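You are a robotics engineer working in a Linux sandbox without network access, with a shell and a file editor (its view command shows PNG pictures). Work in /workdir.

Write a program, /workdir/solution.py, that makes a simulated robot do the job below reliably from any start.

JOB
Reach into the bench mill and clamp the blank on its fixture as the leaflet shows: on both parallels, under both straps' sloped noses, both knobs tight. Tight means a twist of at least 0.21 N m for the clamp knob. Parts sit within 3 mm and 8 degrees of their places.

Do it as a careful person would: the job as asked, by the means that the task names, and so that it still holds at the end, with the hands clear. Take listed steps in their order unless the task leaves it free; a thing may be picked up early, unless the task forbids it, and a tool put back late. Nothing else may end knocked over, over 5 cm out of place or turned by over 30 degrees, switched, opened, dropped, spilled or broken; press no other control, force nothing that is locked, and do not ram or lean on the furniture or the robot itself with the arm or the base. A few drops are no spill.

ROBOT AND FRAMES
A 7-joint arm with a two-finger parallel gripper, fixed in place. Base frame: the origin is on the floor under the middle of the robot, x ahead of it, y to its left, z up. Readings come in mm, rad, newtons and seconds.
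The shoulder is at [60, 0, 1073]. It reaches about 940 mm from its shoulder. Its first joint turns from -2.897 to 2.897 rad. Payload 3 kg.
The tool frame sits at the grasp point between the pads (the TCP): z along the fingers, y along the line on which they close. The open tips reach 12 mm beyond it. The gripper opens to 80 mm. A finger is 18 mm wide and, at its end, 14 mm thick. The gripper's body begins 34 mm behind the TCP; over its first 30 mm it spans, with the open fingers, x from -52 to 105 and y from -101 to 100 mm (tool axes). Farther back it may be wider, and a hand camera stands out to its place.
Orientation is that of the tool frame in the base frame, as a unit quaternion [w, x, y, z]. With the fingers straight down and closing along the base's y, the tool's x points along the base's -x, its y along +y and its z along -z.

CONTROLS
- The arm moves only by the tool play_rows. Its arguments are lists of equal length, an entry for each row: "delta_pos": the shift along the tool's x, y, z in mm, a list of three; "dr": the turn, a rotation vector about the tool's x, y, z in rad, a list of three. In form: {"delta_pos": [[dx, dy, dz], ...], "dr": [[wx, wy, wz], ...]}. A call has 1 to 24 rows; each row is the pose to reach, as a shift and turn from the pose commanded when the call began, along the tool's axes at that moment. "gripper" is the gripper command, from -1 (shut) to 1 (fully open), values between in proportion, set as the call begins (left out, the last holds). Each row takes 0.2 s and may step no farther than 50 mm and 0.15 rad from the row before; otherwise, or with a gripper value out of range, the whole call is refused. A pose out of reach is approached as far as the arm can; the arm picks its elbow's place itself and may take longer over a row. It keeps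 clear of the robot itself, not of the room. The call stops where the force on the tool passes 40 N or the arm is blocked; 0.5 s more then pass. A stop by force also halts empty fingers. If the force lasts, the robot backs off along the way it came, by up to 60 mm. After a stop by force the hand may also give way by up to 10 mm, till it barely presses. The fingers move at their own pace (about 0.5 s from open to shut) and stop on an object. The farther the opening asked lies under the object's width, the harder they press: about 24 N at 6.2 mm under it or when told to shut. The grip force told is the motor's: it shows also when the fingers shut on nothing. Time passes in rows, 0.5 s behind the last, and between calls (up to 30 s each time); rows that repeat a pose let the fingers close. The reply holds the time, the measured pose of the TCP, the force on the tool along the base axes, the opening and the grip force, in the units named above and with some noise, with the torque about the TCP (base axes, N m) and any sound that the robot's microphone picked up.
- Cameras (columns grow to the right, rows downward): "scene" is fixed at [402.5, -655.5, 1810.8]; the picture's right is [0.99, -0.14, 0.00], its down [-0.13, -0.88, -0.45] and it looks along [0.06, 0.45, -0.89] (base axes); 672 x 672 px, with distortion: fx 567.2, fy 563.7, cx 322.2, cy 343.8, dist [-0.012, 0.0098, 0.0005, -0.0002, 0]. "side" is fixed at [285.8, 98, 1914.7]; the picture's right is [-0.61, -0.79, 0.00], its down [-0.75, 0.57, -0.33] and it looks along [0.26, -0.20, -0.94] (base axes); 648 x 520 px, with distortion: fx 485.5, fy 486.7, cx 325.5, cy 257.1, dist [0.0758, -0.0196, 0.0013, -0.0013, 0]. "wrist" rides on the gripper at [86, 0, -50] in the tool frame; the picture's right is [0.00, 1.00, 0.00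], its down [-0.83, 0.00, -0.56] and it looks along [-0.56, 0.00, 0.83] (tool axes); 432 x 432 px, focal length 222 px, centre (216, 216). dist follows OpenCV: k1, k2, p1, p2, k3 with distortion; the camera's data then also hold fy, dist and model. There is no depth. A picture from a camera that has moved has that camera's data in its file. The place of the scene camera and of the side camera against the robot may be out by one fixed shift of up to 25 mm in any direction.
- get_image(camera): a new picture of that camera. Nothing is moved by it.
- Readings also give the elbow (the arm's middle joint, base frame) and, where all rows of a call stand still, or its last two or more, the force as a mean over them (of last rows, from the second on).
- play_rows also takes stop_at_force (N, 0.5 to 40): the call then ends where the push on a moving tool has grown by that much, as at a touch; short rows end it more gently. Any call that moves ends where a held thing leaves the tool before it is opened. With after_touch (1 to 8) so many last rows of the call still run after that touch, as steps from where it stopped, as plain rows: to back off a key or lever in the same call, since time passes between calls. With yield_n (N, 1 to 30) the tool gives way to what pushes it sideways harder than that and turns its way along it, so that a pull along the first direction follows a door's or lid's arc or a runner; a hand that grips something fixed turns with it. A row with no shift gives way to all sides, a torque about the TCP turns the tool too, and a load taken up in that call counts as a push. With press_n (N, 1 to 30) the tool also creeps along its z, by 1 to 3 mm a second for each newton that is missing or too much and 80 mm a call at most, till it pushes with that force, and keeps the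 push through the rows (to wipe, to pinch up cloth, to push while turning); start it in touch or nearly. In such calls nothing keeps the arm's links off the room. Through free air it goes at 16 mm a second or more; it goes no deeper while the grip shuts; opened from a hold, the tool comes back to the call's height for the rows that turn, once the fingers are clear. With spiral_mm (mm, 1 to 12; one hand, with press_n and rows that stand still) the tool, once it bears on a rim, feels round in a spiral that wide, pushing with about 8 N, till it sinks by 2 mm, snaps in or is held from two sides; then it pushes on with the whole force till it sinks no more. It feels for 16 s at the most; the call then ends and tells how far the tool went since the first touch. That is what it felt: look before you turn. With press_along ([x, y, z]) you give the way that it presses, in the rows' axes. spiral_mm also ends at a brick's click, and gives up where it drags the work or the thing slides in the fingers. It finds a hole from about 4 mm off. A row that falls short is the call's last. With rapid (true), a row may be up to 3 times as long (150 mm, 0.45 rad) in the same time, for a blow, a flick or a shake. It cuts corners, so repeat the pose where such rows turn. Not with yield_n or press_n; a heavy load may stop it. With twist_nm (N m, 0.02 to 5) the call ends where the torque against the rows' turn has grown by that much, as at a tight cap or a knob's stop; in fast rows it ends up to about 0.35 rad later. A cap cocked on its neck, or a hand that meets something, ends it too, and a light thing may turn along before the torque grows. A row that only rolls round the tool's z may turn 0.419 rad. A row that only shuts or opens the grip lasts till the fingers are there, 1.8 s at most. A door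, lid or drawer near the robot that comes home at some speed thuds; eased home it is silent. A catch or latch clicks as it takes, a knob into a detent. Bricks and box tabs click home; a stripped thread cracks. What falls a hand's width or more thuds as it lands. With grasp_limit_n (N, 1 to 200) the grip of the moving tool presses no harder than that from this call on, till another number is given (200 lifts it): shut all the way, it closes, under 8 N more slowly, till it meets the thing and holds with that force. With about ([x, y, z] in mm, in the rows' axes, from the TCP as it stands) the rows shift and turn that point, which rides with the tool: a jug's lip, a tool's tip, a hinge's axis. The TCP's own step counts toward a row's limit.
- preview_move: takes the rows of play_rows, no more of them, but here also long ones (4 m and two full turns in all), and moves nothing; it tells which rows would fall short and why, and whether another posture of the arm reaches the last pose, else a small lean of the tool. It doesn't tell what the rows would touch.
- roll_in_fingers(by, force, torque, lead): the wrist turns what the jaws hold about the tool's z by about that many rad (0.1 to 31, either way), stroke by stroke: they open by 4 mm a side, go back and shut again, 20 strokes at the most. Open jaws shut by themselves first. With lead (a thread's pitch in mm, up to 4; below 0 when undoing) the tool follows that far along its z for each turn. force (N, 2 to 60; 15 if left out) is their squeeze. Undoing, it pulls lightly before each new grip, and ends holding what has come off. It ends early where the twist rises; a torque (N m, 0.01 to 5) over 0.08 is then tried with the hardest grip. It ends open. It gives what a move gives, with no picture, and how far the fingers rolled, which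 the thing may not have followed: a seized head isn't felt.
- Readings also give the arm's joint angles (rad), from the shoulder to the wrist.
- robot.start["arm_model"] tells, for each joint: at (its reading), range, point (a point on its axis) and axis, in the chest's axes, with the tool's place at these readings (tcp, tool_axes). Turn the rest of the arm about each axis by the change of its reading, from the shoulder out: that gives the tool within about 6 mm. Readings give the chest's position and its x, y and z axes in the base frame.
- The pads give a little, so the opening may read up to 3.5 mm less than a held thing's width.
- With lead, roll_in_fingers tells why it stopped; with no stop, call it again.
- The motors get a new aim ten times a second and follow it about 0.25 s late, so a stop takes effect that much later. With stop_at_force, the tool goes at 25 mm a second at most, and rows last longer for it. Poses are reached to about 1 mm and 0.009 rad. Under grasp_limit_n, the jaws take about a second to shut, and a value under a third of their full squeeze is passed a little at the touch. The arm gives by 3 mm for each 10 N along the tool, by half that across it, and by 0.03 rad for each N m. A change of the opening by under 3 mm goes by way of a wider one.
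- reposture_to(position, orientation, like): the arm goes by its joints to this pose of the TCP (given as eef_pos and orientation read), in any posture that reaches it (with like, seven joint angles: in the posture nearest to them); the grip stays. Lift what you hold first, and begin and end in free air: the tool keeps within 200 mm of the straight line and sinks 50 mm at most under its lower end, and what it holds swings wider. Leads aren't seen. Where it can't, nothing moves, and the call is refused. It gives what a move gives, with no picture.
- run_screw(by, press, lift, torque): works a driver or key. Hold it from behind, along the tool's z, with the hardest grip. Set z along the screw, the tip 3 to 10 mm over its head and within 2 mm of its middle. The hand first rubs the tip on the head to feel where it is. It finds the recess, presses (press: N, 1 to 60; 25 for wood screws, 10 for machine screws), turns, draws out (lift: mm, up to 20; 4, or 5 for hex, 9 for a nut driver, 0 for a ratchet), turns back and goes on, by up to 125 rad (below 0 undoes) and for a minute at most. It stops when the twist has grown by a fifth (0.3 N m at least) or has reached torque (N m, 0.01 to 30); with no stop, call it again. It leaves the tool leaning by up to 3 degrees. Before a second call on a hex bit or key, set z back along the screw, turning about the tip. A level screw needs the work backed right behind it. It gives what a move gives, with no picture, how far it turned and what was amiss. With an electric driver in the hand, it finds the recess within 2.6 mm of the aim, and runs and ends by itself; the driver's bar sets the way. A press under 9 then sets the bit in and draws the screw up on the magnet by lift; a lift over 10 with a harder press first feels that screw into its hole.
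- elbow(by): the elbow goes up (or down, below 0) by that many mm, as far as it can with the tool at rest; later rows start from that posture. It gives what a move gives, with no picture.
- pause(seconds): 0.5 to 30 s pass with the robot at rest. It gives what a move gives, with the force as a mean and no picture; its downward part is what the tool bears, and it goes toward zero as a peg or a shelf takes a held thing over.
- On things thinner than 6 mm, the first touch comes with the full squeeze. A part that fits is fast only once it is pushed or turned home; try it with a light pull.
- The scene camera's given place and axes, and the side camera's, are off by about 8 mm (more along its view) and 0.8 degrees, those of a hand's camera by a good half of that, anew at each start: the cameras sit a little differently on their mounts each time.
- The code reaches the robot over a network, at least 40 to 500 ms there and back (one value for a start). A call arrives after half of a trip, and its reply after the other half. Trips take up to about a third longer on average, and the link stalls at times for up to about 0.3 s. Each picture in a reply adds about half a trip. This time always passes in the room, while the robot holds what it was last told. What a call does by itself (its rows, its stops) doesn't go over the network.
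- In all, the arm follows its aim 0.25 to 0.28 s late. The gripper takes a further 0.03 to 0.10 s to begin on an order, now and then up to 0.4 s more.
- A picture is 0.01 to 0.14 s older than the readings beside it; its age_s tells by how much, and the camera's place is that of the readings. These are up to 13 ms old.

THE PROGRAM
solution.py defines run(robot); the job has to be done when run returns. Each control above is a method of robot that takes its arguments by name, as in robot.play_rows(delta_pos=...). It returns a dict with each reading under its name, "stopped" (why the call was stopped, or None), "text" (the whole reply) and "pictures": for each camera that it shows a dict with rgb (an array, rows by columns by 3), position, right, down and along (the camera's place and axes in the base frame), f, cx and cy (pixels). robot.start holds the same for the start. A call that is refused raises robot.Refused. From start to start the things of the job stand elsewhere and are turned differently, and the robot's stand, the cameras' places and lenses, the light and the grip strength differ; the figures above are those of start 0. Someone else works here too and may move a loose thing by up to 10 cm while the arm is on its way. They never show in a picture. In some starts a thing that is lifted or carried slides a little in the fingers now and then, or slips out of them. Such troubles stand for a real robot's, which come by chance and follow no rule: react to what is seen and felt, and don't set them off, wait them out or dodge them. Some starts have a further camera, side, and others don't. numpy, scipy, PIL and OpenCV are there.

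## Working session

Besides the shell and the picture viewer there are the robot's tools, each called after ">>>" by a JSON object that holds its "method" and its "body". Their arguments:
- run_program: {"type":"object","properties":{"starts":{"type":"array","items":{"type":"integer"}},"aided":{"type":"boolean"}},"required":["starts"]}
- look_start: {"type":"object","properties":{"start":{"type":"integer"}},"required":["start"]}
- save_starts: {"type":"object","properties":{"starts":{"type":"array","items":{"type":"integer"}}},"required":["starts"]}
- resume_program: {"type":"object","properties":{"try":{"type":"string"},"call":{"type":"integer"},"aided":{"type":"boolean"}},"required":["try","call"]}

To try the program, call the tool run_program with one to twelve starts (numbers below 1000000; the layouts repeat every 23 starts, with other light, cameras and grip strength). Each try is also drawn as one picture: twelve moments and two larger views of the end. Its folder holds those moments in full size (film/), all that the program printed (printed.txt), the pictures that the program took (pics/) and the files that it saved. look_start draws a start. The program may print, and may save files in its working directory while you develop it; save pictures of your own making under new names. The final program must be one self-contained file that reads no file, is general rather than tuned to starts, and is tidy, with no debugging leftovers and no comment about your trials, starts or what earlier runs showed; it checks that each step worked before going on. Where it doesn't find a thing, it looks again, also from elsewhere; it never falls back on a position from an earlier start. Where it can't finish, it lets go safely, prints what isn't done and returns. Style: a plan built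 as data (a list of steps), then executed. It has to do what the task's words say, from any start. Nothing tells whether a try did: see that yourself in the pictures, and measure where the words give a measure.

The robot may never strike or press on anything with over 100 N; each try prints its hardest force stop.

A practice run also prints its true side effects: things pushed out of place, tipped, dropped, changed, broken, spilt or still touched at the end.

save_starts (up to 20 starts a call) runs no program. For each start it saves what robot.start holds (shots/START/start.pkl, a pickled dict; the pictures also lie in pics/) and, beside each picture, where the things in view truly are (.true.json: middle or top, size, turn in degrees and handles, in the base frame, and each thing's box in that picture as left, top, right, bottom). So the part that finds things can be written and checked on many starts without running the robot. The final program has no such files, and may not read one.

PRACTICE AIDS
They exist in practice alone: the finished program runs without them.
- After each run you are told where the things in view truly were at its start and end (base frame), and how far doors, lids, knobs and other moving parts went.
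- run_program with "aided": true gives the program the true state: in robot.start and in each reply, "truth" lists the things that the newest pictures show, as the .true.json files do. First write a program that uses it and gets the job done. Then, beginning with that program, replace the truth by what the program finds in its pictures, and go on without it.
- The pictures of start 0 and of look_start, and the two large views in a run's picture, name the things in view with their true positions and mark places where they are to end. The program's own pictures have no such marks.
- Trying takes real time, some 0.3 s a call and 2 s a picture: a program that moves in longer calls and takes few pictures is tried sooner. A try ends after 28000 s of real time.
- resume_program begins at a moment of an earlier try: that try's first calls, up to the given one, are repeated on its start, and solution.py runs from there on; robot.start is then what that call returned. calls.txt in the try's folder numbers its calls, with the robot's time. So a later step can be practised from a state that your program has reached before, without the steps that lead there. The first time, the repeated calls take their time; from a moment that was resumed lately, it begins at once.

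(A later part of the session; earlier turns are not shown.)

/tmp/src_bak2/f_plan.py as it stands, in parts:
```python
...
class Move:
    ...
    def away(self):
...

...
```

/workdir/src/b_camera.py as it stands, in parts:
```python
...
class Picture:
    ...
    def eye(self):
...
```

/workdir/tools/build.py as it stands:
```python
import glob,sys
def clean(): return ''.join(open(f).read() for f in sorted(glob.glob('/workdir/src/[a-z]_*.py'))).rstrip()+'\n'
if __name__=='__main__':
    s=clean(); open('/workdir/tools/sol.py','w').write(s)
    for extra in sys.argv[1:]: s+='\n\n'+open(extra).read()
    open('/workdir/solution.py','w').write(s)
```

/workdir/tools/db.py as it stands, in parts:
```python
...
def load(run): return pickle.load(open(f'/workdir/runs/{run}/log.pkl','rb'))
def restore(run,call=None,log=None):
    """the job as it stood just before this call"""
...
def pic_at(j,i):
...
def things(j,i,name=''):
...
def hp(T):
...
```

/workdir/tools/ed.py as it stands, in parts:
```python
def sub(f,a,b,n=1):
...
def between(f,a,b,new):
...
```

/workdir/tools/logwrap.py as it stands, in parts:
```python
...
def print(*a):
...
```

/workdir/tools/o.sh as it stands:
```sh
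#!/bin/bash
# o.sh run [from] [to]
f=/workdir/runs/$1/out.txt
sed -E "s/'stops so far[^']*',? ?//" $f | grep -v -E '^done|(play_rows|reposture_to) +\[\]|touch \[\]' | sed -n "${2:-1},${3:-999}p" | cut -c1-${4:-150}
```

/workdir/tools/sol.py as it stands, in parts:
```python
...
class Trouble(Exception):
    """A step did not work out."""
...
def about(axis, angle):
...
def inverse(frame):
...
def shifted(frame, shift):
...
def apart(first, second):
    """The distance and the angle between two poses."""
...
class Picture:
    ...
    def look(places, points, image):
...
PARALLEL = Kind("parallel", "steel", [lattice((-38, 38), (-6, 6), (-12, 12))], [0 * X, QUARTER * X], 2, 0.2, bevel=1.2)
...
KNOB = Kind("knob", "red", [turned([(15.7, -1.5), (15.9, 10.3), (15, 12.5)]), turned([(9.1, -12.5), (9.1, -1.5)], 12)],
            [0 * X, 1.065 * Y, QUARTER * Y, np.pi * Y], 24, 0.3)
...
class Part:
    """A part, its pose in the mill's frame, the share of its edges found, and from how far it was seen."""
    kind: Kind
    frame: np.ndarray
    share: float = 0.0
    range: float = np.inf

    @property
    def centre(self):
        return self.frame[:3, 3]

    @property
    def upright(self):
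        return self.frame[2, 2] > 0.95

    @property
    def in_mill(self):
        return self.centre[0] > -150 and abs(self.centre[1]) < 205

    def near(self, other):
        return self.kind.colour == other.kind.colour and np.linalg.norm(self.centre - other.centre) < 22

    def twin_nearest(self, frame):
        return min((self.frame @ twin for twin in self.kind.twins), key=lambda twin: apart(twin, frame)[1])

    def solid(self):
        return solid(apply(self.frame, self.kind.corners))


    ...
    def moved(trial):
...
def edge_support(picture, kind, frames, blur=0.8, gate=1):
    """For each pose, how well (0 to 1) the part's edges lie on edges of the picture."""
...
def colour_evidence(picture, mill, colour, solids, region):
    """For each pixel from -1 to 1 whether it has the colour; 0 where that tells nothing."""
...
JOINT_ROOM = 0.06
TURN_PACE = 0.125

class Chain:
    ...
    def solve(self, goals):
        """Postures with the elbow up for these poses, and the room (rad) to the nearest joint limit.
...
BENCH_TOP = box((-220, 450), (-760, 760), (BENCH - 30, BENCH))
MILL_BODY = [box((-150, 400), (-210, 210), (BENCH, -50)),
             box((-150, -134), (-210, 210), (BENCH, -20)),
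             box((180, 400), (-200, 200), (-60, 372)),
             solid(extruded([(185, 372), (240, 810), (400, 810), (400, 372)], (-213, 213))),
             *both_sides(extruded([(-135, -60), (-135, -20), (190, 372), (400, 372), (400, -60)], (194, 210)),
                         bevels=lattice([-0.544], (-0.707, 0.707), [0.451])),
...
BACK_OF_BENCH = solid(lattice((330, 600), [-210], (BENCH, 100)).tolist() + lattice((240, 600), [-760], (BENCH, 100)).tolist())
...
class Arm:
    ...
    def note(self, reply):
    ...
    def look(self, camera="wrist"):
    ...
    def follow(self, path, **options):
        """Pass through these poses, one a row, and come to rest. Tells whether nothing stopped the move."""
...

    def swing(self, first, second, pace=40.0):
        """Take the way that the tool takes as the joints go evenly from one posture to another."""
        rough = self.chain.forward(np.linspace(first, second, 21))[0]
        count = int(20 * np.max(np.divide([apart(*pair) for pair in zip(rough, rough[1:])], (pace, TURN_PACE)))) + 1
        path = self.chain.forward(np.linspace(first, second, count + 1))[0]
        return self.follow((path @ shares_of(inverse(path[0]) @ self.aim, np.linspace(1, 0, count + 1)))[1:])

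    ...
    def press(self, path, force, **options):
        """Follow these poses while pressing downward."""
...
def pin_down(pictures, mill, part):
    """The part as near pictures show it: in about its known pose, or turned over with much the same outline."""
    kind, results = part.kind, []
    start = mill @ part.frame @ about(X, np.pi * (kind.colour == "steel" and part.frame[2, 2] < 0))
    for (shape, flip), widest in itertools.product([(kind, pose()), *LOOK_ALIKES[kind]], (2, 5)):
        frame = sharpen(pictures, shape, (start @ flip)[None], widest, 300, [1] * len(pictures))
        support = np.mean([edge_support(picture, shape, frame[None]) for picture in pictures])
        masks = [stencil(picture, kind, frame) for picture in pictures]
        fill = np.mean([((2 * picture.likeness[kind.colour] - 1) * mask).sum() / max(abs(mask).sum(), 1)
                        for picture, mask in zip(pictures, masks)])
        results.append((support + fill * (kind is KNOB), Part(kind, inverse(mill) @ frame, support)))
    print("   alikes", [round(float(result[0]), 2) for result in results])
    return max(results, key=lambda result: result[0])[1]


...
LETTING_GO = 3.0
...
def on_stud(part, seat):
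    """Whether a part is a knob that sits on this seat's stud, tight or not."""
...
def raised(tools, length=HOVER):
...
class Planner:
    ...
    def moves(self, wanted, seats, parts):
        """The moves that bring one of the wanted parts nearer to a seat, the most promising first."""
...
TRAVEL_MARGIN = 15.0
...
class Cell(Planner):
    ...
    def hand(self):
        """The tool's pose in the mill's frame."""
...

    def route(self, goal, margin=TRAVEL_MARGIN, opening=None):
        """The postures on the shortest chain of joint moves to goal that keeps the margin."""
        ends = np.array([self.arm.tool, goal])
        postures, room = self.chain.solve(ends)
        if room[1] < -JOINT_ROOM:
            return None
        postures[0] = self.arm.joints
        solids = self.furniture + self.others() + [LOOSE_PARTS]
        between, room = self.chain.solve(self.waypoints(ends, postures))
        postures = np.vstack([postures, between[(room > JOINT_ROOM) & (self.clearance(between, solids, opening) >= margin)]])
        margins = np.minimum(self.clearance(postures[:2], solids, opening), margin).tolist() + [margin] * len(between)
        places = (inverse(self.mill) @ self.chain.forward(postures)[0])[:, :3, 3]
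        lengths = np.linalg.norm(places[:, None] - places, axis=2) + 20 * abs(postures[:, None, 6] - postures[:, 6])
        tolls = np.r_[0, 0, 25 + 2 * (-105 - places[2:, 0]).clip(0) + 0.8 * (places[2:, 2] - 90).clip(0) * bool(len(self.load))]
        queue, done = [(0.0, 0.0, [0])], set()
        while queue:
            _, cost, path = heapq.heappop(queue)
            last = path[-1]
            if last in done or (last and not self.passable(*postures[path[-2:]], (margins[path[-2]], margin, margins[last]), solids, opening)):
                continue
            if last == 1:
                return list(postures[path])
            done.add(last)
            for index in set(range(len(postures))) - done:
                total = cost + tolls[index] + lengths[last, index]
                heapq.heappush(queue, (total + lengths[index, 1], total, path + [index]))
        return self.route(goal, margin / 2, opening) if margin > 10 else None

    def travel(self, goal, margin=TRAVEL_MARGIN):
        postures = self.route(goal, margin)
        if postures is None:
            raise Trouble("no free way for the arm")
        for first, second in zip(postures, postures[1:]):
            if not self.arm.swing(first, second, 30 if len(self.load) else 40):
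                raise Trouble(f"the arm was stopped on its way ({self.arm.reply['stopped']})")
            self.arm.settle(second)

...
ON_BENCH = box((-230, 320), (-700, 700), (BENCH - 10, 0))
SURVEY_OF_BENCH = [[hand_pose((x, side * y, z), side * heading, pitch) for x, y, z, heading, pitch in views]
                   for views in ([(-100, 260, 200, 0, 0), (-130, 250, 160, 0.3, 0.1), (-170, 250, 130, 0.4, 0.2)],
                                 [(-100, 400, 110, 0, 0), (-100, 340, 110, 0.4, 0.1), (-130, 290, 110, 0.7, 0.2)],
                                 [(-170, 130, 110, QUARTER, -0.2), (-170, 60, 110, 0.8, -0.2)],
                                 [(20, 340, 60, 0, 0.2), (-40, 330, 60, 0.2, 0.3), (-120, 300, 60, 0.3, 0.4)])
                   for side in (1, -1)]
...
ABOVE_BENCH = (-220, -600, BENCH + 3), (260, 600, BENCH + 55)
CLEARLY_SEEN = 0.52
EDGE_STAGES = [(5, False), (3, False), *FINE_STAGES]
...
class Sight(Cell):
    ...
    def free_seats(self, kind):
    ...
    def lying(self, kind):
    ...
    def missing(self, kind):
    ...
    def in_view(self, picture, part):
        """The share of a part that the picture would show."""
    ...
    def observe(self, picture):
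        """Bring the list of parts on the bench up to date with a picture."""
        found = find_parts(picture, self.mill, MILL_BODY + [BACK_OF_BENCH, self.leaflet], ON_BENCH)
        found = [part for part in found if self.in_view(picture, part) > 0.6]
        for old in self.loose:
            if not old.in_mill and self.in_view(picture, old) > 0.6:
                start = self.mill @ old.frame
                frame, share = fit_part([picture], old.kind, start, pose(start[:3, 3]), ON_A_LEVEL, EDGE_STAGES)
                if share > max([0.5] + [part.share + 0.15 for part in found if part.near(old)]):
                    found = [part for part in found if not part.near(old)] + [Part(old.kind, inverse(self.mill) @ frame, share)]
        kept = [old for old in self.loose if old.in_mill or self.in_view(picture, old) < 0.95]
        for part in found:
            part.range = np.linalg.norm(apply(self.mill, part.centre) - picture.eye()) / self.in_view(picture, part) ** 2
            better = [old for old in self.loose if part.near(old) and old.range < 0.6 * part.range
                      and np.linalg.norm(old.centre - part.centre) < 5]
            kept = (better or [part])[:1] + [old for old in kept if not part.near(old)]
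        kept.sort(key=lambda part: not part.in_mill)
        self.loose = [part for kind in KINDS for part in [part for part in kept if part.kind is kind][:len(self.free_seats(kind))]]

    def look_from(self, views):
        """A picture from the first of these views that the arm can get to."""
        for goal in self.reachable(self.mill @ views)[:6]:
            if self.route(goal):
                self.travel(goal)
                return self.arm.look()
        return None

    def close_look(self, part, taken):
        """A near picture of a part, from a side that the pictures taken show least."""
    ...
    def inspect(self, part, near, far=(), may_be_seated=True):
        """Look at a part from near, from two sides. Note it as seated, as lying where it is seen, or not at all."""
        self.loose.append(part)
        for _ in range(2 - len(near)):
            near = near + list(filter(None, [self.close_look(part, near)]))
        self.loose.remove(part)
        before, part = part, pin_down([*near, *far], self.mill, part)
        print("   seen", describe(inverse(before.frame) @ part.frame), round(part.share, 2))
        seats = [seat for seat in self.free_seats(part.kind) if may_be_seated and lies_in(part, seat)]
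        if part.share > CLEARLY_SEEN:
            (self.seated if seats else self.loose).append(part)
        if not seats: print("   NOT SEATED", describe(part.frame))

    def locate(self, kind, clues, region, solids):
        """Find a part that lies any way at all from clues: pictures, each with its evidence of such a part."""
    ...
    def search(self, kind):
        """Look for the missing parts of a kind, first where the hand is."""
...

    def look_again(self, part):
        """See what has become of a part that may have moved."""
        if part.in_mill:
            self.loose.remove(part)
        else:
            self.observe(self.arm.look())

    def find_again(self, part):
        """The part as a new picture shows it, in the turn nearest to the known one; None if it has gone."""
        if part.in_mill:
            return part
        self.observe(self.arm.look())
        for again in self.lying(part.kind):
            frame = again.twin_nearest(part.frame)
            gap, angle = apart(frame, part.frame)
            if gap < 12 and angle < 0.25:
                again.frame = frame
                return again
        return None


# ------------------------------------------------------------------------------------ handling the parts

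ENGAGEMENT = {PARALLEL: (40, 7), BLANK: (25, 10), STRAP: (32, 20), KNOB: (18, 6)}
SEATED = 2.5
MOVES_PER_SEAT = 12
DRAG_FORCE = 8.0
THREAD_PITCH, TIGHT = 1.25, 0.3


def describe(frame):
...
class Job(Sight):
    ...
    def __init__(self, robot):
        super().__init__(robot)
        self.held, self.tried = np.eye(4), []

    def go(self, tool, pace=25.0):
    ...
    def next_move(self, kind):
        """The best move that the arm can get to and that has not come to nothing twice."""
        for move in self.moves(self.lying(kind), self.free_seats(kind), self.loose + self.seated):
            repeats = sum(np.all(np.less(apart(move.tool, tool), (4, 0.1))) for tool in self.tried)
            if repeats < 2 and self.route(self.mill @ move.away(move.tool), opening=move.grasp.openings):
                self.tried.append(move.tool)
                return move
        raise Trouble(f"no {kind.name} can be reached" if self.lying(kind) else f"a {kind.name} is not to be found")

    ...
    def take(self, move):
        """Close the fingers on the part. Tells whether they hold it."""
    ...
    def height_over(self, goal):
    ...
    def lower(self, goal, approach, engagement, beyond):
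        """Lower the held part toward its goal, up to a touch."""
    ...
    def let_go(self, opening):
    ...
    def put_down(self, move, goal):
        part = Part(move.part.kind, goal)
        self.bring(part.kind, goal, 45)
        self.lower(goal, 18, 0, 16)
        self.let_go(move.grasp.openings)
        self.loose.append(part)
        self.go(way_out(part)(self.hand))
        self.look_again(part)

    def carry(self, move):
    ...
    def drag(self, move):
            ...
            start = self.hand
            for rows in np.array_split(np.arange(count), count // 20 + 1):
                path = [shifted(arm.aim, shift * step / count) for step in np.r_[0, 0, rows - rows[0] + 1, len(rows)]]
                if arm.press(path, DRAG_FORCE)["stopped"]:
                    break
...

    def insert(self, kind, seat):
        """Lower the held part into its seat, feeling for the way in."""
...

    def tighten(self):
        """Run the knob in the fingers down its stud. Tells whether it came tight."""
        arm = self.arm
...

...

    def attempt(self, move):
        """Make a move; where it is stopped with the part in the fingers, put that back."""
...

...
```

```bash
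cd /workdir/tools; export OMP_NUM_THREADS=1 OPENBLAS_NUM_THREADS=1; for r in 018_start60 017_start62; do grep -n -B4 -A6 -i -E "40 N|force on the tool passed|blocked|given up" ../runs/$r/out.txt | cut -c1-200; done; grep -l -E "given up" ../runs/01[78]*/out.txt
```

```text
34-done: both parallels in their pockets
35-drag blank [-68. 297. -89.] [-41. 327. -89.] 47 w 0.0 t 292.1
36-   refined [ 0.4 -0.4 -0. ] [-0.   0.   0.8] 0.76
37-   touched [-0.3  0.4 -0.4] [ 0.1 -0.1  0.2]
38:   #140 play_rows stopped in row 6: the force on the tool passed its limit at 40 N (the readings are from after the stop) 
39-drag blank [-61. 303. -89.] [-58. 322. -89.] 46 w 0.0 t 323.4
40-   refined [ 0.3  0.2 -0. ] [ 0.   0.  -0.1] 0.82
41-   touched [ 0.7  2.  -0.4] [ 0.  -0.  -0.2]
42-   dragged [ 4.6 20.3  0.2] [0.6, -0.5, 6.6]
43-seat blank [-57. 323. -89.] [ 0.  0. 28.] 2 w 48.0 t 340.7
44-   refined [-0.2 -0.3 -0. ] [ 0.  -0.  -0.2] 0.85
55-done: the blank on the parallels
56-drag strap [-153. -272.  -93.] [-126. -325.  -93.] 53 w 0.0 t 380.2
57-   refined [-1.   0.1 -0. ] [ 0.  -0.  -0.6] 0.86
58-   touched [ 0.  -0.  -0.8] [-0.1 -0.3  0. ]
59:   #200 play_rows stopped in row 12: the force on the tool passed its limit at 40 N (the readings are from after the stop) 
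60-seat strap [-132. -305.  -93.] [ 0. 62. 46.] 14 w 24.0 t 409.3
61-   refined [ 0.2 -0.4  0. ] [-0.   0.   0.4] 0.76
62-   gripped 24.3 37.3
63-   brought 24.3 [ 0.5 -0.  -3.2] [-0.  -3.3 -0. ] 0.62
64-   lowered [-0.6  0.5  1.1] [-0.1  0.1 -0.1] [0.1, 0.7, -0.1]
65-   seen [-0.5  0.1  0.4] [ 0.5 -0.1 -0.1] 0.84
../runs/018_start58/out.txt
```

```bash
cd /workdir/tools; export OMP_NUM_THREADS=1 OPENBLAS_NUM_THREADS=1; timeout 100 python3 calls.py 018_start60 136 142 | cut -c1-170; timeout 100 python3 calls.py 018_start60 196 202 | cut -c1-170; grep -n -B3 -A2 -i -E "limit|blocked" ../runs/017_start62/out.txt | cut -c1-200;  cat > /tmp/a.py <<'E'
from db import *
log=load('018_start60')
for c in (140,200): print(log[c][2]['text'][:700]); print(np.round(log[c][1]['delta_pos'],1).tolist(), log[c][1]['press_along'])
E
PYTHONPATH=$PYTHONPATH:. timeout 300 python3 /tmp/a.py; grep -h "dragged" ../runs/01[78]*/out.txt | cut -c1-80
```

```text
136 get_image  {'camera': 'wrist'}  
137 play_rows 4  t314.9 [-69.6 296.8 -45.6] h-59 p0.00 F[-0.5 -0.8  0.3] T[-0.03  0.01  0.01] w0.0 
138 play_rows 2  t316.2 [-69.  298.7 -59.9] h-59 p0.00 F[ 0.1 -0.1  0. ] T[ 0.01 -0.04  0.02] w0.0 
139 play_rows 9 {'stop_at_force': 2} t318.3 [-67.2 296.6 -65.6] h-59 p0.00 F[ 0.2 -0.3  0. ] T[-0.    0.03  0.04] w0.0 stopped in row 6: the force on the tool chang
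140 play_rows 11 {'press_n': 8.0} t320.3 [-60.4 303.8 -65.4] h-59 p0.00 F[0.9 0.2 0.3] T[-0.02  0.01 -0.01] w0.0 stopped in row 6: the force on the tool passe
141 play_rows 2  t321.6 [-59.5 303.9 -58.1] h-59 p-0.00 F[-0.6  0.1 -0.3] T[-0.    0.01  0.03] w0.0 
142 play_rows 4  t323.4 [-58.9 304.5   3.3] h-59 p0.00 F[-0.3  0.3  0.5] T[0.01 0.02 0.01] w0.0 
196 play_rows 3 {'gripper': -0.25} t435.1 [-0.3 61.1 55.5] h90 p-0.00 F[ 0.7 -1.1 -1. ] T[0.02 0.02 0.  ] w29.6 
197 play_rows 4  t436.8 [  2.4  60.  123.6] h90 p-0.00 F[ 0.   0.  -0.2] T[-0.02  0.01  0.  ] w29.6 
198 get_image  {'camera': 'wrist'}  
199 play_rows 19  t442.4 [-17.3  72.9 113.3] h-30 p0.30 F[ 0.7 -1.   0. ] T[-0.01 -0.02  0.03] w29.6 
200 reposture   t444.0 [-18.1  72.  113.1] h-30 p0.30 F[-0.5 -1.3  0. ] T[ 0.   -0.02  0.01] w29.6 
201 get_image  {'camera': 'wrist'}  
202 play_rows 3 {'gripper': -0.050000000000000044} t450.9 [-18.1  72.2 112.9] h-30 p0.30 F[-0.6 -1.   0. ] T[ 0.04 -0.03 -0.02] w37.7 
56-drag strap [-153. -272.  -93.] [-126. -325.  -93.] 53 w 0.0 t 380.2
57-   refined [-1.   0.1 -0. ] [ 0.  -0.  -0.6] 0.86
58-   touched [ 0.  -0.  -0.8] [-0.1 -0.3  0. ]
59:   #200 play_rows stopped in row 12: the force on the tool passed its limit at 40 N (the readings are from after the stop) 
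60-seat strap [-132. -305.  -93.] [ 0. 62. 46.] 14 w 24.0 t 409.3
61-   refined [ 0.2 -0.4  0. ] [-0.   0.   0.4] 0.76
t: 320.3
eef_pos: [560.3, 404.2, 774.3]
orientation: [0.0, 0.496, 0.868, 0.0]
wrist_force: [0.9, 0.2, 0.3]
ft_torque: [-0.02, 0.01, -0.01]
width: 0.0
grasp_force: 0.0
joint angles: [0.721, 0.73, -0.042, 1.819, 0.051, 0.595, 1.686]
elbow: [267.7, 177.6, 1253.5]
joints allow a turn about the tool's z of: [0.873, -5.934]
chest position: [-0.0, 0.2, 1073.0]
chest axes: [[1.0, 0.0, 0.0], [0.0, 1.0, 0.0], [0.0, 0.0, 1.0]]
stops so far: 1, the hardest at 40 N
stopped in row 6: the force on the tool passed its limit at 40 N (the readings are from after the stop); the commanded pose is now the measured one
[[0.0, -0.0, 0.0], [0.0, -0.0, 0.0], [1.5, 4.8, -0.0], [2.9, 9.6, -0.0], [4.4, 14.3, -0.0], [5.9, 19.1, -0.0], [7.4, 23.9, -0.0], [8.8, 28.7, -0.0], [10.3, 33.4, -0.0], [11.8, 38.2, -0.0], [11.8, 38.2, -0.0]] [6.690180871474929e-08, 5.51268108683246e-08, 0.9999999999999966]
t: 444.0
eef_pos: [602.2, 172.3, 952.8]
orientation: [0.143, 0.258, 0.955, -0.039]
wrist_force: [-0.5, -1.3, 0.0]
ft_torque: [0.0, -0.02, 0.01]
width: 29.6
grasp_force: 0.1
joint angles: [0.365, 0.154, -0.03, 2.26, -0.415, 0.572, 1.197]
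elbow: [182.5, 46.0, 1372.6]
chest position: [-0.0, 0.2, 1073.0]
chest axes: [[1.0, 0.0, 0.0], [0.0, 1.0, 0.0], [0.0, 0.0, 1.0]]
stops so far: 1, the hardest at 40 N
   dragged [-64.4  47.   -0.4] [0.4, -3.2, 7.6]
   dragged [-29.8 -23.2  -0.1] [2.7, -0.4, 7.5]
   dragged [-46.5 -62.7   0. ] [1.7, -0.7, 7.0]
   dragged [ 0.4 90.3 -0.1] [-3.0, -1.3, 7.9]
   dragged [  0.1 179.3   0. ] [-1.8, -2.1, 7.2]
   dragged [-54.2  24.  -15.2] [1.5, -2.8, 6.2]
   dragged [-32.4  21.7  -0.4] [1.0, -2.2, 9.0]
   dragged [-38.7   3.7  -0.2] [2.0, -0.8, 8.0]
   dragged [-38.3   2.9  -0.1] [1.9, -1.4, 7.9]
   dragged [-38.2   1.7  -0.4] [1.9, -1.1, 8.8]
   dragged [-17.5  -2.8  -0.2] [2.2, -0.4, 8.3]
   dragged [-96.8 -17.   -0.4] [2.9, -2.0, 8.8]
   dragged [ 48.1 -90.3  -5.5] [-0.1, -0.3, 1.0]
   dragged [  93.2 -176.   -10.1] [-1.2, 5.4, 8.6]
   dragged [-58.6  42.6  -0.7] [-0.8, -0.6, 9.0]
   dragged [-112.5   81.4   -0.7] [0.3, -2.4, 8.5]
   dragged [-96.5 -15.7  -0.5] [2.7, -2.1, 8.7]
   dragged [ 21.  -76.7   0. ] [2.2, 1.8, 8.2]
   dragged [-70.5   6.7  -0.4] [0.1, -2.3, 9.0]
   dragged [-137.5   13.9   -0.3] [1.5, -1.7, 7.5]
   dragged [-54.9  82.6  -0.1] [-1.4, -3.1, 7.2]
   dragged [-15.6 -55.4   0. ] [1.0, 0.8, 8.1]
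   dragged [-21.4 -55.7   0.3] [1.0, -0.4, 5.7]
   dragged [-51.7  29.5 -24.1] [-0.4, -0.6, 1.7]
   dragged [-41.8  42.2   0.2] [1.5, -2.5, 8.8]
   dragged [-6.8 16.7  0. ] [0.8, -3.5, 9.3]
   dragged [-86.1  49.6   0.1] [0.7, -0.8, 7.2]
   dragged [-41.3 -67.7  -0.1] [-0.2, 1.2, 5.1]
   dragged [-43.7  39.3  -0.2] [2.1, -1.8, 8.9]
   dragged [-27.6 -26.4  -0.2] [2.0, 3.0, 10.2]
   dragged [-0.1 72.3  0. ] [1.9, -3.0, 10.0]
   dragged [ -0.6 139.    0. ] [2.1, -2.5, 6.6]
   dragged [-80.9  35.9   0.1] [1.6, -0.8, 10.4]
   dragged [-164.2   71.5   -0.1] [-0.3, -0.2, 8.2]
   dragged [-44.  -64.4  -0.4] [1.7, 2.9, 8.6]
   dragged [ -0.  -58.8   0. ] [-0.3, 3.0, 9.3]
   dragged [  -0.1 -119.3    0. ] [0.2, 2.9, 6.3]
   dragged [-45.7  35.2  -0.1] [3.7, 1.3, 7.3]
   dragged [-94.6  71.5  -0.1] [1.9, -0.4, 8.5]
   dragged [ -4.  110.2  -0.1] [0.0, -1.4, 10.6]
   dragged [ -8.1 220.6  -0.1] [-0.2, -1.1, 8.3]
   dragged [-59.1  52.5   0. ] [2.5, -0.9, 7.5]
   dragged [-49.8  34.3  -0.1] [2.3, -1.6, 8.5]
   dragged [-98.6  65.5   0. ] [2.7, -1.8, 7.4]
   dragged [-11.7 -56.5  -0.3] [0.1, 2.1, 7.6]
   dragged [ -0.6 -58.2   0.1] [-1.2, 3.1, 8.3]
   dragged [-67.7 -37.5  -9.3] [0.4, 4.0, 9.3]
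   dragged [-137.2  -76.3   -9.2] [0.7, 4.8, 8.7]
   dragged [-64.  -31.1 -18.1] [-3.7, 2.4, 8.3]
   dragged [-122.8  -61.9  -18.3] [2.4, 4.8, 9.1]
   dragged [-10.8  58.5  -0.1] [-2.1, -2.9, 8.9]
   dragged [ 4.6 20.3  0.2] [0.6, -0.5, 6.6]Traceback (most recent call last):
  File "/tmp/a.py", line 3, in <module>
    for c in (140,200): print(log[c][2]['text'][:700]); print(np.round(log[c][1]['delta_pos'],1).tolist(), log[c][1]['press_along'])
                                                                       ~~~~~~~~~^^^^^^^^^^^^^
KeyError: 'delta_pos'
```

```bash
cd /workdir; cp -r src /tmp/src_bak3; cat tools/ed.py; cat > /tmp/e.py <<'E'
from ed import *
sub('d_parts','''    """A part, its pose in the mill's frame, the share of its edges found, and from how far it was seen."""
    kind: Kind
    frame: np.ndarray
    share: float = 0.0
    range: float = np.inf
''','''    """A part, its pose in the mill's frame, the share of its edges found, and from how far it was seen.

    A `pinned` part was measured from several sides; any other is taken to lie level on the bench.
    """
    kind: Kind
    frame: np.ndarray
    share: float = 0.0
    range: float = np.inf
    pinned: bool = False
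''')
sub('e_fallen','Part(kind, inverse(mill) @ frame, support)','Part(kind, inverse(mill) @ frame, support, pinned=True)')
sub('h_sight','''        found = [part for part in found if self.in_view(picture, part) > 0.6]
        for old in self.loose:
            if not old.in_mill and''','''        found = [part for part in found if self.in_view(picture, part) > 0.6
                 and not any(old.pinned and part.near(old) for old in self.loose)]
        for old in self.loose:
            if not old.pinned and''')
sub('h_sight','if old.in_mill or self.in_view','if old.pinned or self.in_view')
sub('h_sight','key=lambda part: not part.in_mill','key=lambda part: not part.pinned')
sub('h_sight','''            if self.route(goal):
                self.travel(goal)
                return self.arm.look()
        return None''','''            if self.route(goal):
                with contextlib.suppress(Trouble):
                    self.travel(goal)
                return self.arm.look()
        return None''')
sub('h_sight','''        self.loose.remove(part)
        before, part =''','''        self.loose.remove(part)
        if not near:
            return
        before, part =''')
between('h_sight','    def look_again(self, part):',None,'''    def look_again(self, part):
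        """See what has become of a part that may have moved."""
        if part.pinned or part.in_mill:
            self.loose.remove(part)
        if not part.in_mill:
            self.observe(self.arm.look())

    def find_again(self, part):
        """The part as a new picture shows it, in the turn nearest to the known one; None if it lies otherwise."""
        if part.pinned:
            return part
        picture = self.arm.look()
        self.observe(picture)
        for again in self.lying(part.kind):
            frame = again.twin_nearest(part.frame)
            gap, angle = apart(frame, part.frame)
            if gap < 12 and angle < 0.25:
                again.frame = frame
                return again
        if self.missing(part.kind) and edge_support(picture, part.kind, (self.mill @ part.frame)[None], 4)[0] > SOMETHING_THERE:
            self.inspect(part, [picture])
        return None


''')
sub('h_sight','CLEARLY_SEEN = 0.52','CLEARLY_SEEN, SOMETHING_THERE = 0.52, 0.3')
sub('g_cell','def route(self, goal, margin=TRAVEL_MARGIN, opening=None):\n        """The postures on the shortest chain of joint moves to goal that keeps the margin."""','def route(self, goal, margin=TRAVEL_MARGIN, opening=None, least=7.0):\n        """The postures on the shortest chain of joint moves to goal that keeps the margin, or at least `least`."""')
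sub('g_cell','return self.route(goal, margin / 2, opening) if margin > 10 else None','return self.route(goal, margin / 2, opening, least) if margin / 2 > least else None')
sub('g_cell','postures = self.route(goal, margin)\n','postures = self.route(goal, margin, least=1.5)\n')
sub('i_job','THREAD_PITCH, TIGHT = 1.25, 0.3','THREAD_PITCH, TIGHT = 1.25, 0.3\nSTROKE_FROM, STROKE_TO, MOST_STROKES = -2.2, 0.8, 20')
sub('i_job','self.held, self.tried = np.eye(4), []','self.held, self.tried, self.taken_places = np.eye(4), [], []')
sub('i_job','self.free_seats(kind), self.loose + self.seated):','self.free_seats(kind), self.loose + self.seated + self.taken_places):')
sub('i_job','''        self.lower(goal, 18, 0, 16)
''','''        self.lower(goal, 18, 0, 16)
        if goal is move.goal and self.height_over(goal) > 9:
            self.taken_places.append(part)
            self.go(raised(self.hand, 30), 12)
            raise Trouble("something lies where it was to go")
''')
sub('i_job','''            for rows in np.array_split(np.arange(count), count // 20 + 1):''','''            for rows in np.array_split(np.arange(count), count // 12 + 1):''')
sub('i_job','''                if arm.press(path, DRAG_FORCE)["stopped"]:''','''                if arm.press(path, DRAG_FORCE)["stopped"] or (start - self.hand)[2, 3] > 13:''')
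between('i_job','    def tighten(self):','    def attempt(self, move):','''    def wound_back(self, tool):
        """The tool's pose, rolled to where the last joint has room for a stroke."""
        return tool @ about(Z, STROKE_FROM - self.chain.solve(self.mill @ tool)[0][0, 6])

    def tighten(self):
        """Run the knob in the fingers down its stud, stroke by stroke. Tells whether it came tight."""
        arm, start, rolled = self.arm, self.wound_back(self.hand), 0.0
        arm.held_width, self.load = 0.0, np.empty((0, 3))
        for _ in range(MOST_STROKES):
            stroke = max(STROKE_TO - arm.joints[6], 0.1)
            reply = arm.note(arm.robot.roll_in_fingers(by=stroke, force=20, torque=TIGHT, lead=THREAD_PITCH))
            arm.aim, rolled = arm.tool, rolled + stroke
            print("   rolled", self.hand[:3, 3].round(1), arm.opening, arm.joints.round(1), reply["wrist_force"], reply["t"])
            if reply["stopped"]:
                return "rose to the torque" in reply["stopped"]
            arm.roll(STROKE_FROM - arm.joints[6])
            self.go(raised(start, -THREAD_PITCH * rolled / (2 * np.pi)))
        return False

    def seat(self, move):
        part = Part(move.part.kind, move.goal)
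        if not self.take(move):
            return
        if not on_stud(move.part, move.goal):
            self.go(move.away(self.hand), 12)
            if part.kind is KNOB:
                part.frame = part.twin_nearest(self.wound_back(move.goal @ inverse(self.held)) @ self.held)
            self.insert(part.kind, part.frame)
        fast = part.kind is not KNOB or self.tighten()
        self.let_go(max(move.grasp.widths + 2 * LETTING_GO, self.arm.opening))
        self.go(raised(self.hand))
        self.inspect(part, [self.arm.look()], may_be_seated=fast)

''')
sub('e_arm','''    def swing(self, first''','''    def roll(self, angle):
        """Turn about the tool's own axis."""
        return self.follow(self.aim @ about(Z, np.linspace(0, angle, int(abs(angle) / ROLL_PACE) + 2)[1:]))

    def swing(self, first''')
sub('e_arm','TURN_PACE = 0.125','TURN_PACE, ROLL_PACE = 0.125, 0.25')
E
PYTHONPATH=$PYTHONPATH:tools python3 /tmp/e.py && python3 tools/build.py tools/logwrap.py; cd tools; cat > /tmp/a.py <<'E'
from db import *
log=load('018_start47')
for c in (84,92,100,108):
    j=restore('018_start47',c,log); p=pic_at(j,c)
    part=[q for q in j.loose if q.kind is PARALLEL and q.centre[1]<0][0]
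    print(c,part.centre.round(),edge_support(p,PARALLEL,(j.mill@part.frame)[None],4), edge_support(p,PARALLEL,(j.mill@shifted(part.frame,(0,-70,0)))[None],4))
    r=pin_down([p,pic_at(j,81)],j.mill,part); print(describe(r.frame),r.share,things(j,c,'paral'))
E
PYTHONPATH=$PYTHONPATH:. timeout 300 python3 /tmp/a.py
```

```text
def sub(f,a,b,n=1):
    f='/workdir/'+f; s=open(f).read(); assert s.count(a)>=1,(f,a[:80]); open(f,'w').write(s.replace(a,b) if n==0 else s.replace(a,b,n))
def between(f,a,b,new):
    f='/workdir/'+f; s=open(f).read(); i=s.index(a); j=s.index(b,i) if b else len(s); open(f,'w').write(s[:i]+new+s[j:])
84 [-116. -364.  -94.] [0.52] [0.07]
   alikes [0.52, 0.53, 0.42, 0.45]
[-115.9 -363.9  -93.4] [55.9 96.5 87.7] 0.5274089802603645 [('short parallel', [-115.5, -363.2, -83.8], 120, 92), ('short parallel', [-35.1, 266.7, -88.8], 61, 0)]
92 [-113. -361.  -94.] [0.47] [0.05]
   alikes [0.48, 0.49, 0.4, 0.36]
[-115.3 -363.4  -92.7] [52.2 87.8 94.2] 0.49373503906038313 [('short parallel', [-115.5, -363.2, -83.8], 120, 92), ('short parallel', [-35.1, 266.7, -88.8], 61, 0)]
100 [-113. -362.  -94.] [0.48] [0.05]
   alikes [0.48, 0.53, 0.41, 0.45]
[-115.7 -363.7  -93.5] [54.4 93.2 90.2] 0.5252761200357612 [('short parallel', [-115.5, -363.2, -83.8], 120, 92), ('short parallel', [-35.1, 266.7, -88.8], 61, 0)]
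108 [-113. -362.  -94.] [0.44] [0.02]
   alikes [0.48, 0.5, 0.39, 0.45]
[-115.3 -363.7  -93.2] [51.6 88.1 93.3] 0.5031051448081999 [('short parallel', [-115.5, -363.2, -83.8], 120, 92), ('short parallel', [-35.1, 266.7, -88.8], 61, 0)]Traceback (most recent call last):
  File "/tmp/e.py", line 2, in <module>
    sub('d_parts','''    """A part, its pose in the mill's frame, the share of its edges found, and from how far it was seen."""
    ~~~^^^^^^^^^^^^^^^^^^^^^^^^^^^^^^^^^^^^^^^^^^^^^^^^^^^^^^^^^^^^^^^^^^^^^^^^^^^^^^^^^^^^^^^^^^^^^^^^^^^^^^^^^^^^^^^^^^^^^^^^^
        kind: Kind
        ^^^^^^^^^^
    ...<11 lines>...
        pinned: bool = False
        ^^^^^^^^^^^^^^^^^^^^
    ''')
    ^^^^
  File "/workdir/tools/ed.py", line 2, in sub
    f='/workdir/'+f; s=open(f).read(); assert s.count(a)>=1,(f,a[:80]); open(f,'w').write(s.replace(a,b) if n==0 else s.replace(a,b,n))
                       ~~~~^^^
FileNotFoundError: [Errno 2] No such file or directory: '/workdir/d_parts'
```

```bash
cd /workdir; cat > tools/ed.py <<'E'
def path(f): return '/workdir/'+(f if '.' in f else f'src/{f}.py')
def sub(f,a,b,n=1):
    f=path(f); s=open(f).read(); assert s.count(a)>=1,(f,a[:80]); open(f,'w').write(s.replace(a,b) if n==0 else s.replace(a,b,n))
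def between(f,a,b,new):
    f=path(f); s=open(f).read(); i=s.index(a); j=s.index(b,i) if b else len(s); open(f,'w').write(s[:i]+new+s[j:])
E
cat >> /tmp/e.py <<'E'
between('h_sight','    def search_bench(self, kind):','    def search(self, kind):','''    def locate_on_bench(self, kind, pictures, region):
        solids = MILL_BODY + [BACK_OF_BENCH, self.leaflet]
        clues = [(picture, colour_evidence(picture, self.mill, kind.colour, solids, ON_BENCH)) for picture in pictures]
        self.locate(kind, clues, region, solids + [BENCH_TOP])

    def search_bench(self, kind):
        """Look at the bench from one place after another, the nearest first."""
        pictures = []
        for picture in filter(None, map(self.look_from, sorted(SURVEY_OF_BENCH, key=lambda views: apart(views[0], self.hand)[0]))):
            self.observe(picture)
            if not self.missing(kind):
                return
            pictures.append(picture)
        self.locate_on_bench(kind, pictures, ABOVE_BENCH)

''')
between('h_sight','    def inspect(self, part','        if not near:','''    def close_looks(self, part, pictures, count):
        """These near pictures of a part that is not in the lists, with more added up to the count."""
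        self.loose.append(part)
        for _ in range(count - len(pictures)):
            pictures = pictures + list(filter(None, [self.close_look(part, pictures)]))
        self.loose.remove(part)
        return pictures

    def inspect(self, part, near, far=(), may_be_seated=True):
        """Look at a part from near, from two sides. Note it as seated, as lying where it is seen, or not at all."""
        near = self.close_looks(part, near, 2)
''')
sub('h_sight','''            self.inspect(part, [picture])
''','''            self.locate_on_bench(part.kind, self.close_looks(part, [picture], 3), (part.centre - 40, part.centre + 40))
''')
E
PYTHONPATH=$PYTHONPATH:tools python3 /tmp/e.py && python3 tools/build.py tools/logwrap.py; cd tools; cat > /tmp/a.py <<'E'
from db import *
log=load('018_start47')
j=restore('018_start47',84,log)
part=[q for q in j.loose if q.kind is PARALLEL and q.centre[1]<0][0]; j.loose.remove(part)
ps=[pic_at(j,c) for c in (84,81,76+32)]
j.close_looks=lambda part,near,n: ps[:2]
j.locate_on_bench(PARALLEL,ps,(part.centre-40,part.centre+40)); print([(describe(p.frame),p.pinned) for p in j.lying(PARALLEL)])
for m in list(itertools.islice(j.moves([p for p in j.lying(PARALLEL) if p.pinned],j.free_seats(PARALLEL),j.loose),2)): print(m.way,hp(m.tool),m.grasp.widths,m.cost)
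E
PYTHONPATH=$PYTHONPATH:. timeout 300 python3 /tmp/a.py
```

```text
   rough [-115.6 -363.6  -83.1] [-68.9  54.6 -35. ]
   alikes [0.69, 0.69, 0.54, 0.56]
   seen [0.  0.1 0.1] [ 0.1 -0.1  0.1] 0.69
   NOT SEATED [-115.5 -363.5  -83.2] [-68.8  54.5 -34.8]
[('[-35.5 266.2 -88. ] [-0.  -0.  61.3]', False), ('[-115.5 -363.5  -83.2] [-68.8  54.5 -34.8]', True)]
carry [-116. -364.  -76.] h120 p0.25 r-0.07 24.0 115.19932236315697
carry [-116. -364.  -76.] h-60 p-0.25 r0.07 24.0 115.19932236315701
```

>>> {"method": "run_program", "body": {"starts": [49,58], "aided": true}}

```text
start 49: the program ran to its end; ended at 874 s after 328 calls; force stops 0; side effects: none; picture: runs/019_start49/film.png
truly, at the start (base frame, mm): short blank middle [512.0, 699.0, 751.0], turned 18.0 degrees; short parallel middle [575.0, 497.0, 752.0], turned -116.0 degrees; clamp strap middle [669.0, -26.0, 747.0], turned 77.0 degrees; short parallel middle [437.0, 599.0, 752.0], turned -60.0 degrees; clamp strap middle [518.0, -45.0, 747.0], turned -2.0 degrees; clamp knob middle [409.0, -64.0, 752.0], turned 47.0 degrees; clamp knob middle [411.0, 15.0, 752.0], turned -75.0 degrees
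truly, at the end (base frame, mm): short blank middle [570.0, 251.0, 868.0], turned 90.0 degrees; short parallel middle [553.0, 249.0, 845.0], turned 91.0 degrees; clamp strap middle [570.0, 312.0, 886.0], turned 89.0 degrees; short parallel middle [587.0, 251.0, 845.0], turned -90.0 degrees; clamp strap middle [571.0, 188.0, 886.0], turned -90.0 degrees; clamp knob middle [570.0, 312.0, 905.0], turned 8.0 degrees; clamp knob middle [570.0, 188.0, 905.0], turned -166.0 degrees
done: the hand clear

start 58: the program ran to its end; ended at 916 s after 406 calls; force stops 0; side effects: none; picture: runs/019_start58/film.png
truly, at the start (base frame, mm): short blank middle [499.0, 732.0, 751.0], turned -12.0 degrees; short parallel middle [560.0, 571.0, 752.0], turned -26.0 degrees; clamp strap middle [496.0, 39.0, 747.0], turned -16.0 degrees; short parallel middle [622.0, 564.0, 752.0], turned -93.0 degrees; clamp strap middle [439.0, 130.0, 747.0], turned 40.0 degrees; clamp knob middle [573.0, 35.0, 752.0], turned 29.0 degrees; clamp knob middle [716.0, -27.0, 752.0], turned -70.0 degrees
truly, at the end (base frame, mm): short blank middle [620.0, 301.0, 868.0], turned -90.0 degrees; short parallel middle [637.0, 301.0, 845.0], turned -90.0 degrees; clamp strap middle [620.0, 238.0, 886.0], turned -90.0 degrees; short parallel middle [603.0, 301.0, 845.0], turned -90.0 degrees; clamp strap middle [620.0, 363.0, 886.0], turned 90.0 degrees; clamp knob middle [620.0, 362.0, 905.0], turned -99.0 degrees; clamp knob middle [620.0, 238.0, 905.0], turned 93.0 degrees
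done: the hand clear
```

```bash
cd /workdir/tools; ./o.sh 019_start49 | tail -36; cat > /tmp/a.py <<'E'
from db import *
log=load('019_start49')
print([l for l in log if l[0]=='roll_in_fingers'][-1][2]['text'][:600])
T=log[-1][2].get('truth') or log[-2][2].get('truth'); print(str(T)[:1500])
E
PYTHONPATH=$PYTHONPATH:. timeout 300 python3 /tmp/a.py; ls ../runs/019_start49
```

```text
carry knob [-160. -235.  -87.] [ -80. -320.  -87.] 30 w 32.0 t 624.8
   refined [ 0. -0.  0.] [-0. -0.  0.] 0.78
   gripped 31.3 24.0
   brought 31.3 [ 0.2  0.5 -0.1] [-0.8  0.3 -0. ] 0.58
   lowered [-0.2 -0.3 -0. ] [-0.2  0.1 -0.1] [1.3, 0.0, -0.2]
seat knob [ -80. -320.  -87.] [  0. -62.  65.] 7 w 32.0 t 662.1
   refined [-0.1 -0.5  0. ] [ 0.  -0.   1.3] 0.72
   gripped 31.4 24.2
   brought 31.4 [-0.  0.  0.] [ 0. -0.  0.] 0.66
   lowered [-0.3  0.1  7.4] [-0.2 -0.  -0.2] [-0.3, 0.0, 0.0]
   #286 roll_in_fingers  ['fingers rolled: 3.072', 'strokes: 2']
   rolled [ -0.4 -61.9  77.5] 48.4 [ 0.5  0.2 -0.1  2.2  0.   0.7  0.8] [-0.2, -0.9, 0.6] 703.2
   #289 roll_in_fingers  ['fingers rolled: 2.95', 'strokes: 2']
   rolled [ -0.3 -62.1  77.3] 48.2 [ 0.4  0.2 -0.1  2.2  0.   0.7  0.7] [-0.1, 0.6, -0.4] 716.0
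   #292 roll_in_fingers  ['fingers rolled: 2.95', 'strokes: 2']
   rolled [ -0.6 -61.6  77.2] 48.1 [ 0.4  0.2 -0.   2.2  0.   0.7  0.7] [0.6, 0.3, 0.2] 729.2
   #295 roll_in_fingers  ['fingers rolled: 2.932', 'strokes: 2']
   rolled [ -0.2 -62.   76.1] 48.4 [ 0.3  0.2  0.   2.2 -0.   0.7  0.7] [0.7, 1.1, -0.3] 742.3
   #298 roll_in_fingers  ['fingers rolled: 2.915', 'strokes: 2']
   rolled [ -0.7 -62.   75.5] 48.4 [0.3 0.2 0.  2.2 0.  0.7 0.7] [-0.4, 1.0, 0.2] 755.5
   #301 roll_in_fingers  ['fingers rolled: 2.915', 'strokes: 2']
   rolled [ -0.9 -61.7  74.8] 48.4 [ 0.3  0.2  0.   2.2 -0.   0.7  0.7] [-0.8, -0.3, -0.2] 768.3
   #304 roll_in_fingers  ['fingers rolled: 2.915', 'strokes: 2']
   rolled [ -0.5 -61.9  73.9] 48.3 [ 0.3  0.2  0.   2.2 -0.   0.7  0.7] [-0.6, 0.3, -1.3] 781.7
   #307 roll_in_fingers  ['fingers rolled: 2.915', 'strokes: 2']
   rolled [ -0.6 -62.   73.7] 48.6 [ 0.3  0.2  0.1  2.2 -0.   0.7  0.7] [-0.1, -0.2, -0.7] 795.0
   #310 roll_in_fingers  ['fingers rolled: 2.897', 'strokes: 2']
   rolled [ -0.1 -61.9  73.2] 48.4 [ 0.3  0.2  0.1  2.2 -0.   0.7  0.7] [-0.4, -0.1, 0.1] 808.1
   #313 roll_in_fingers  ['fingers rolled: 2.915', 'strokes: 2']
   rolled [ -1.4 -61.3  73.2] 48.4 [ 0.3  0.2  0.1  2.2 -0.   0.7  0.7] [-0.6, 0.2, -0.3] 821.0
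   #316 roll_in_fingers  ['fingers rolled: 2.897', 'strokes: 2']
   rolled [ -0.5 -62.1  71.5] 48.4 [ 0.3  0.2  0.1  2.2 -0.   0.7  0.7] [0.0, 0.1, 0.4] 834.3
   #319 roll_in_fingers the twist at the wrist rose to the torque asked for ['fingers rolled: 2.217', 'strokes: 3']
   rolled [  0.1 -61.6  71.1] 48.4 [ 0.1  0.2  0.2  2.2 -0.1  0.7 -0.7] [0.4, 0.3, -0.1] 854.8
   alikes [1.74, 1.74, 1.02, 1.03]
   seen [ 0.   0.4 -0.4] [ 0.8  0.2 -0.5] 0.75
t: 854.8
eef_pos: [570.3, 188.4, 912.4]
orientation: [0.0, -0.528, 0.849, 0.001]
wrist_force: [0.4, 0.3, -0.1]
mean force: [-0.11, -0.03, 0.07]
ft_torque: [0.0, -0.02, 0.03]
width: 48.4
grasp_force: 0.1
joint angles: [0.117, 0.223, 0.237, 2.236, -0.08, 0.691, -0.702]
elbow: [209.5, 37.3, 1362.6]
chest position: [-0.1, -0.1, 1073.1]
chest axes: [[1.0, 0.0, 0.0], [0.0, 1.0, 0.0], [0.0, 0.0, 1.0]]
fingers rolled: 2.217
strokes: 3
stopped: the twist at the wrist rose to the torque asked for
[{'name': 'short blank', 'centre': [570.0, 251.0, 868.0], 'size': [80.0, 48.0, 22.0], 'yaw': 90.0, 'tilt': 0, 'foot_top_z': [857.0, 879.0]}, {'name': 'short parallel', 'centre': [553.0, 249.0, 845.0], 'size': [76.0, 12.0, 24.0], 'yaw': 91.0, 'tilt': 0, 'foot_top_z': [833.0, 857.0]}, {'name': 'clamp strap', 'centre': [570.0, 312.0, 886.0], 'size': [61.0, 24.0, 14.0], 'yaw': 89.0, 'tilt': 0, 'foot_top_z': [879.0, 893.0]}, {'name': 'short parallel', 'centre': [587.0, 251.0, 845.0], 'size': [76.0, 12.0, 24.0], 'yaw': -90.0, 'tilt': 0, 'foot_top_z': [833.0, 857.0]}, {'name': 'clamp strap', 'centre': [571.0, 188.0, 886.0], 'size': [61.0, 24.0, 14.0], 'yaw': -90.0, 'tilt': 0, 'foot_top_z': [879.0, 893.0]}, {'name': 'clamp knob', 'centre': [570.0, 312.0, 905.0], 'size': [32.0, 32.0, 25.0], 'yaw': 8.0, 'tilt': 0, 'foot_top_z': [893.0, 918.0]}, {'name': 'clamp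 knob', 'centre': [570.0, 188.0, 905.0], 'size': [32.0, 32.0, 25.0], 'yaw': -166.0, 'tilt': 0, 'foot_top_z': [893.0, 918.0]}]
calls.txt
film
film.png
log.pkl
out.txt
pics
printed.txt
solution.py
states.pkl
```

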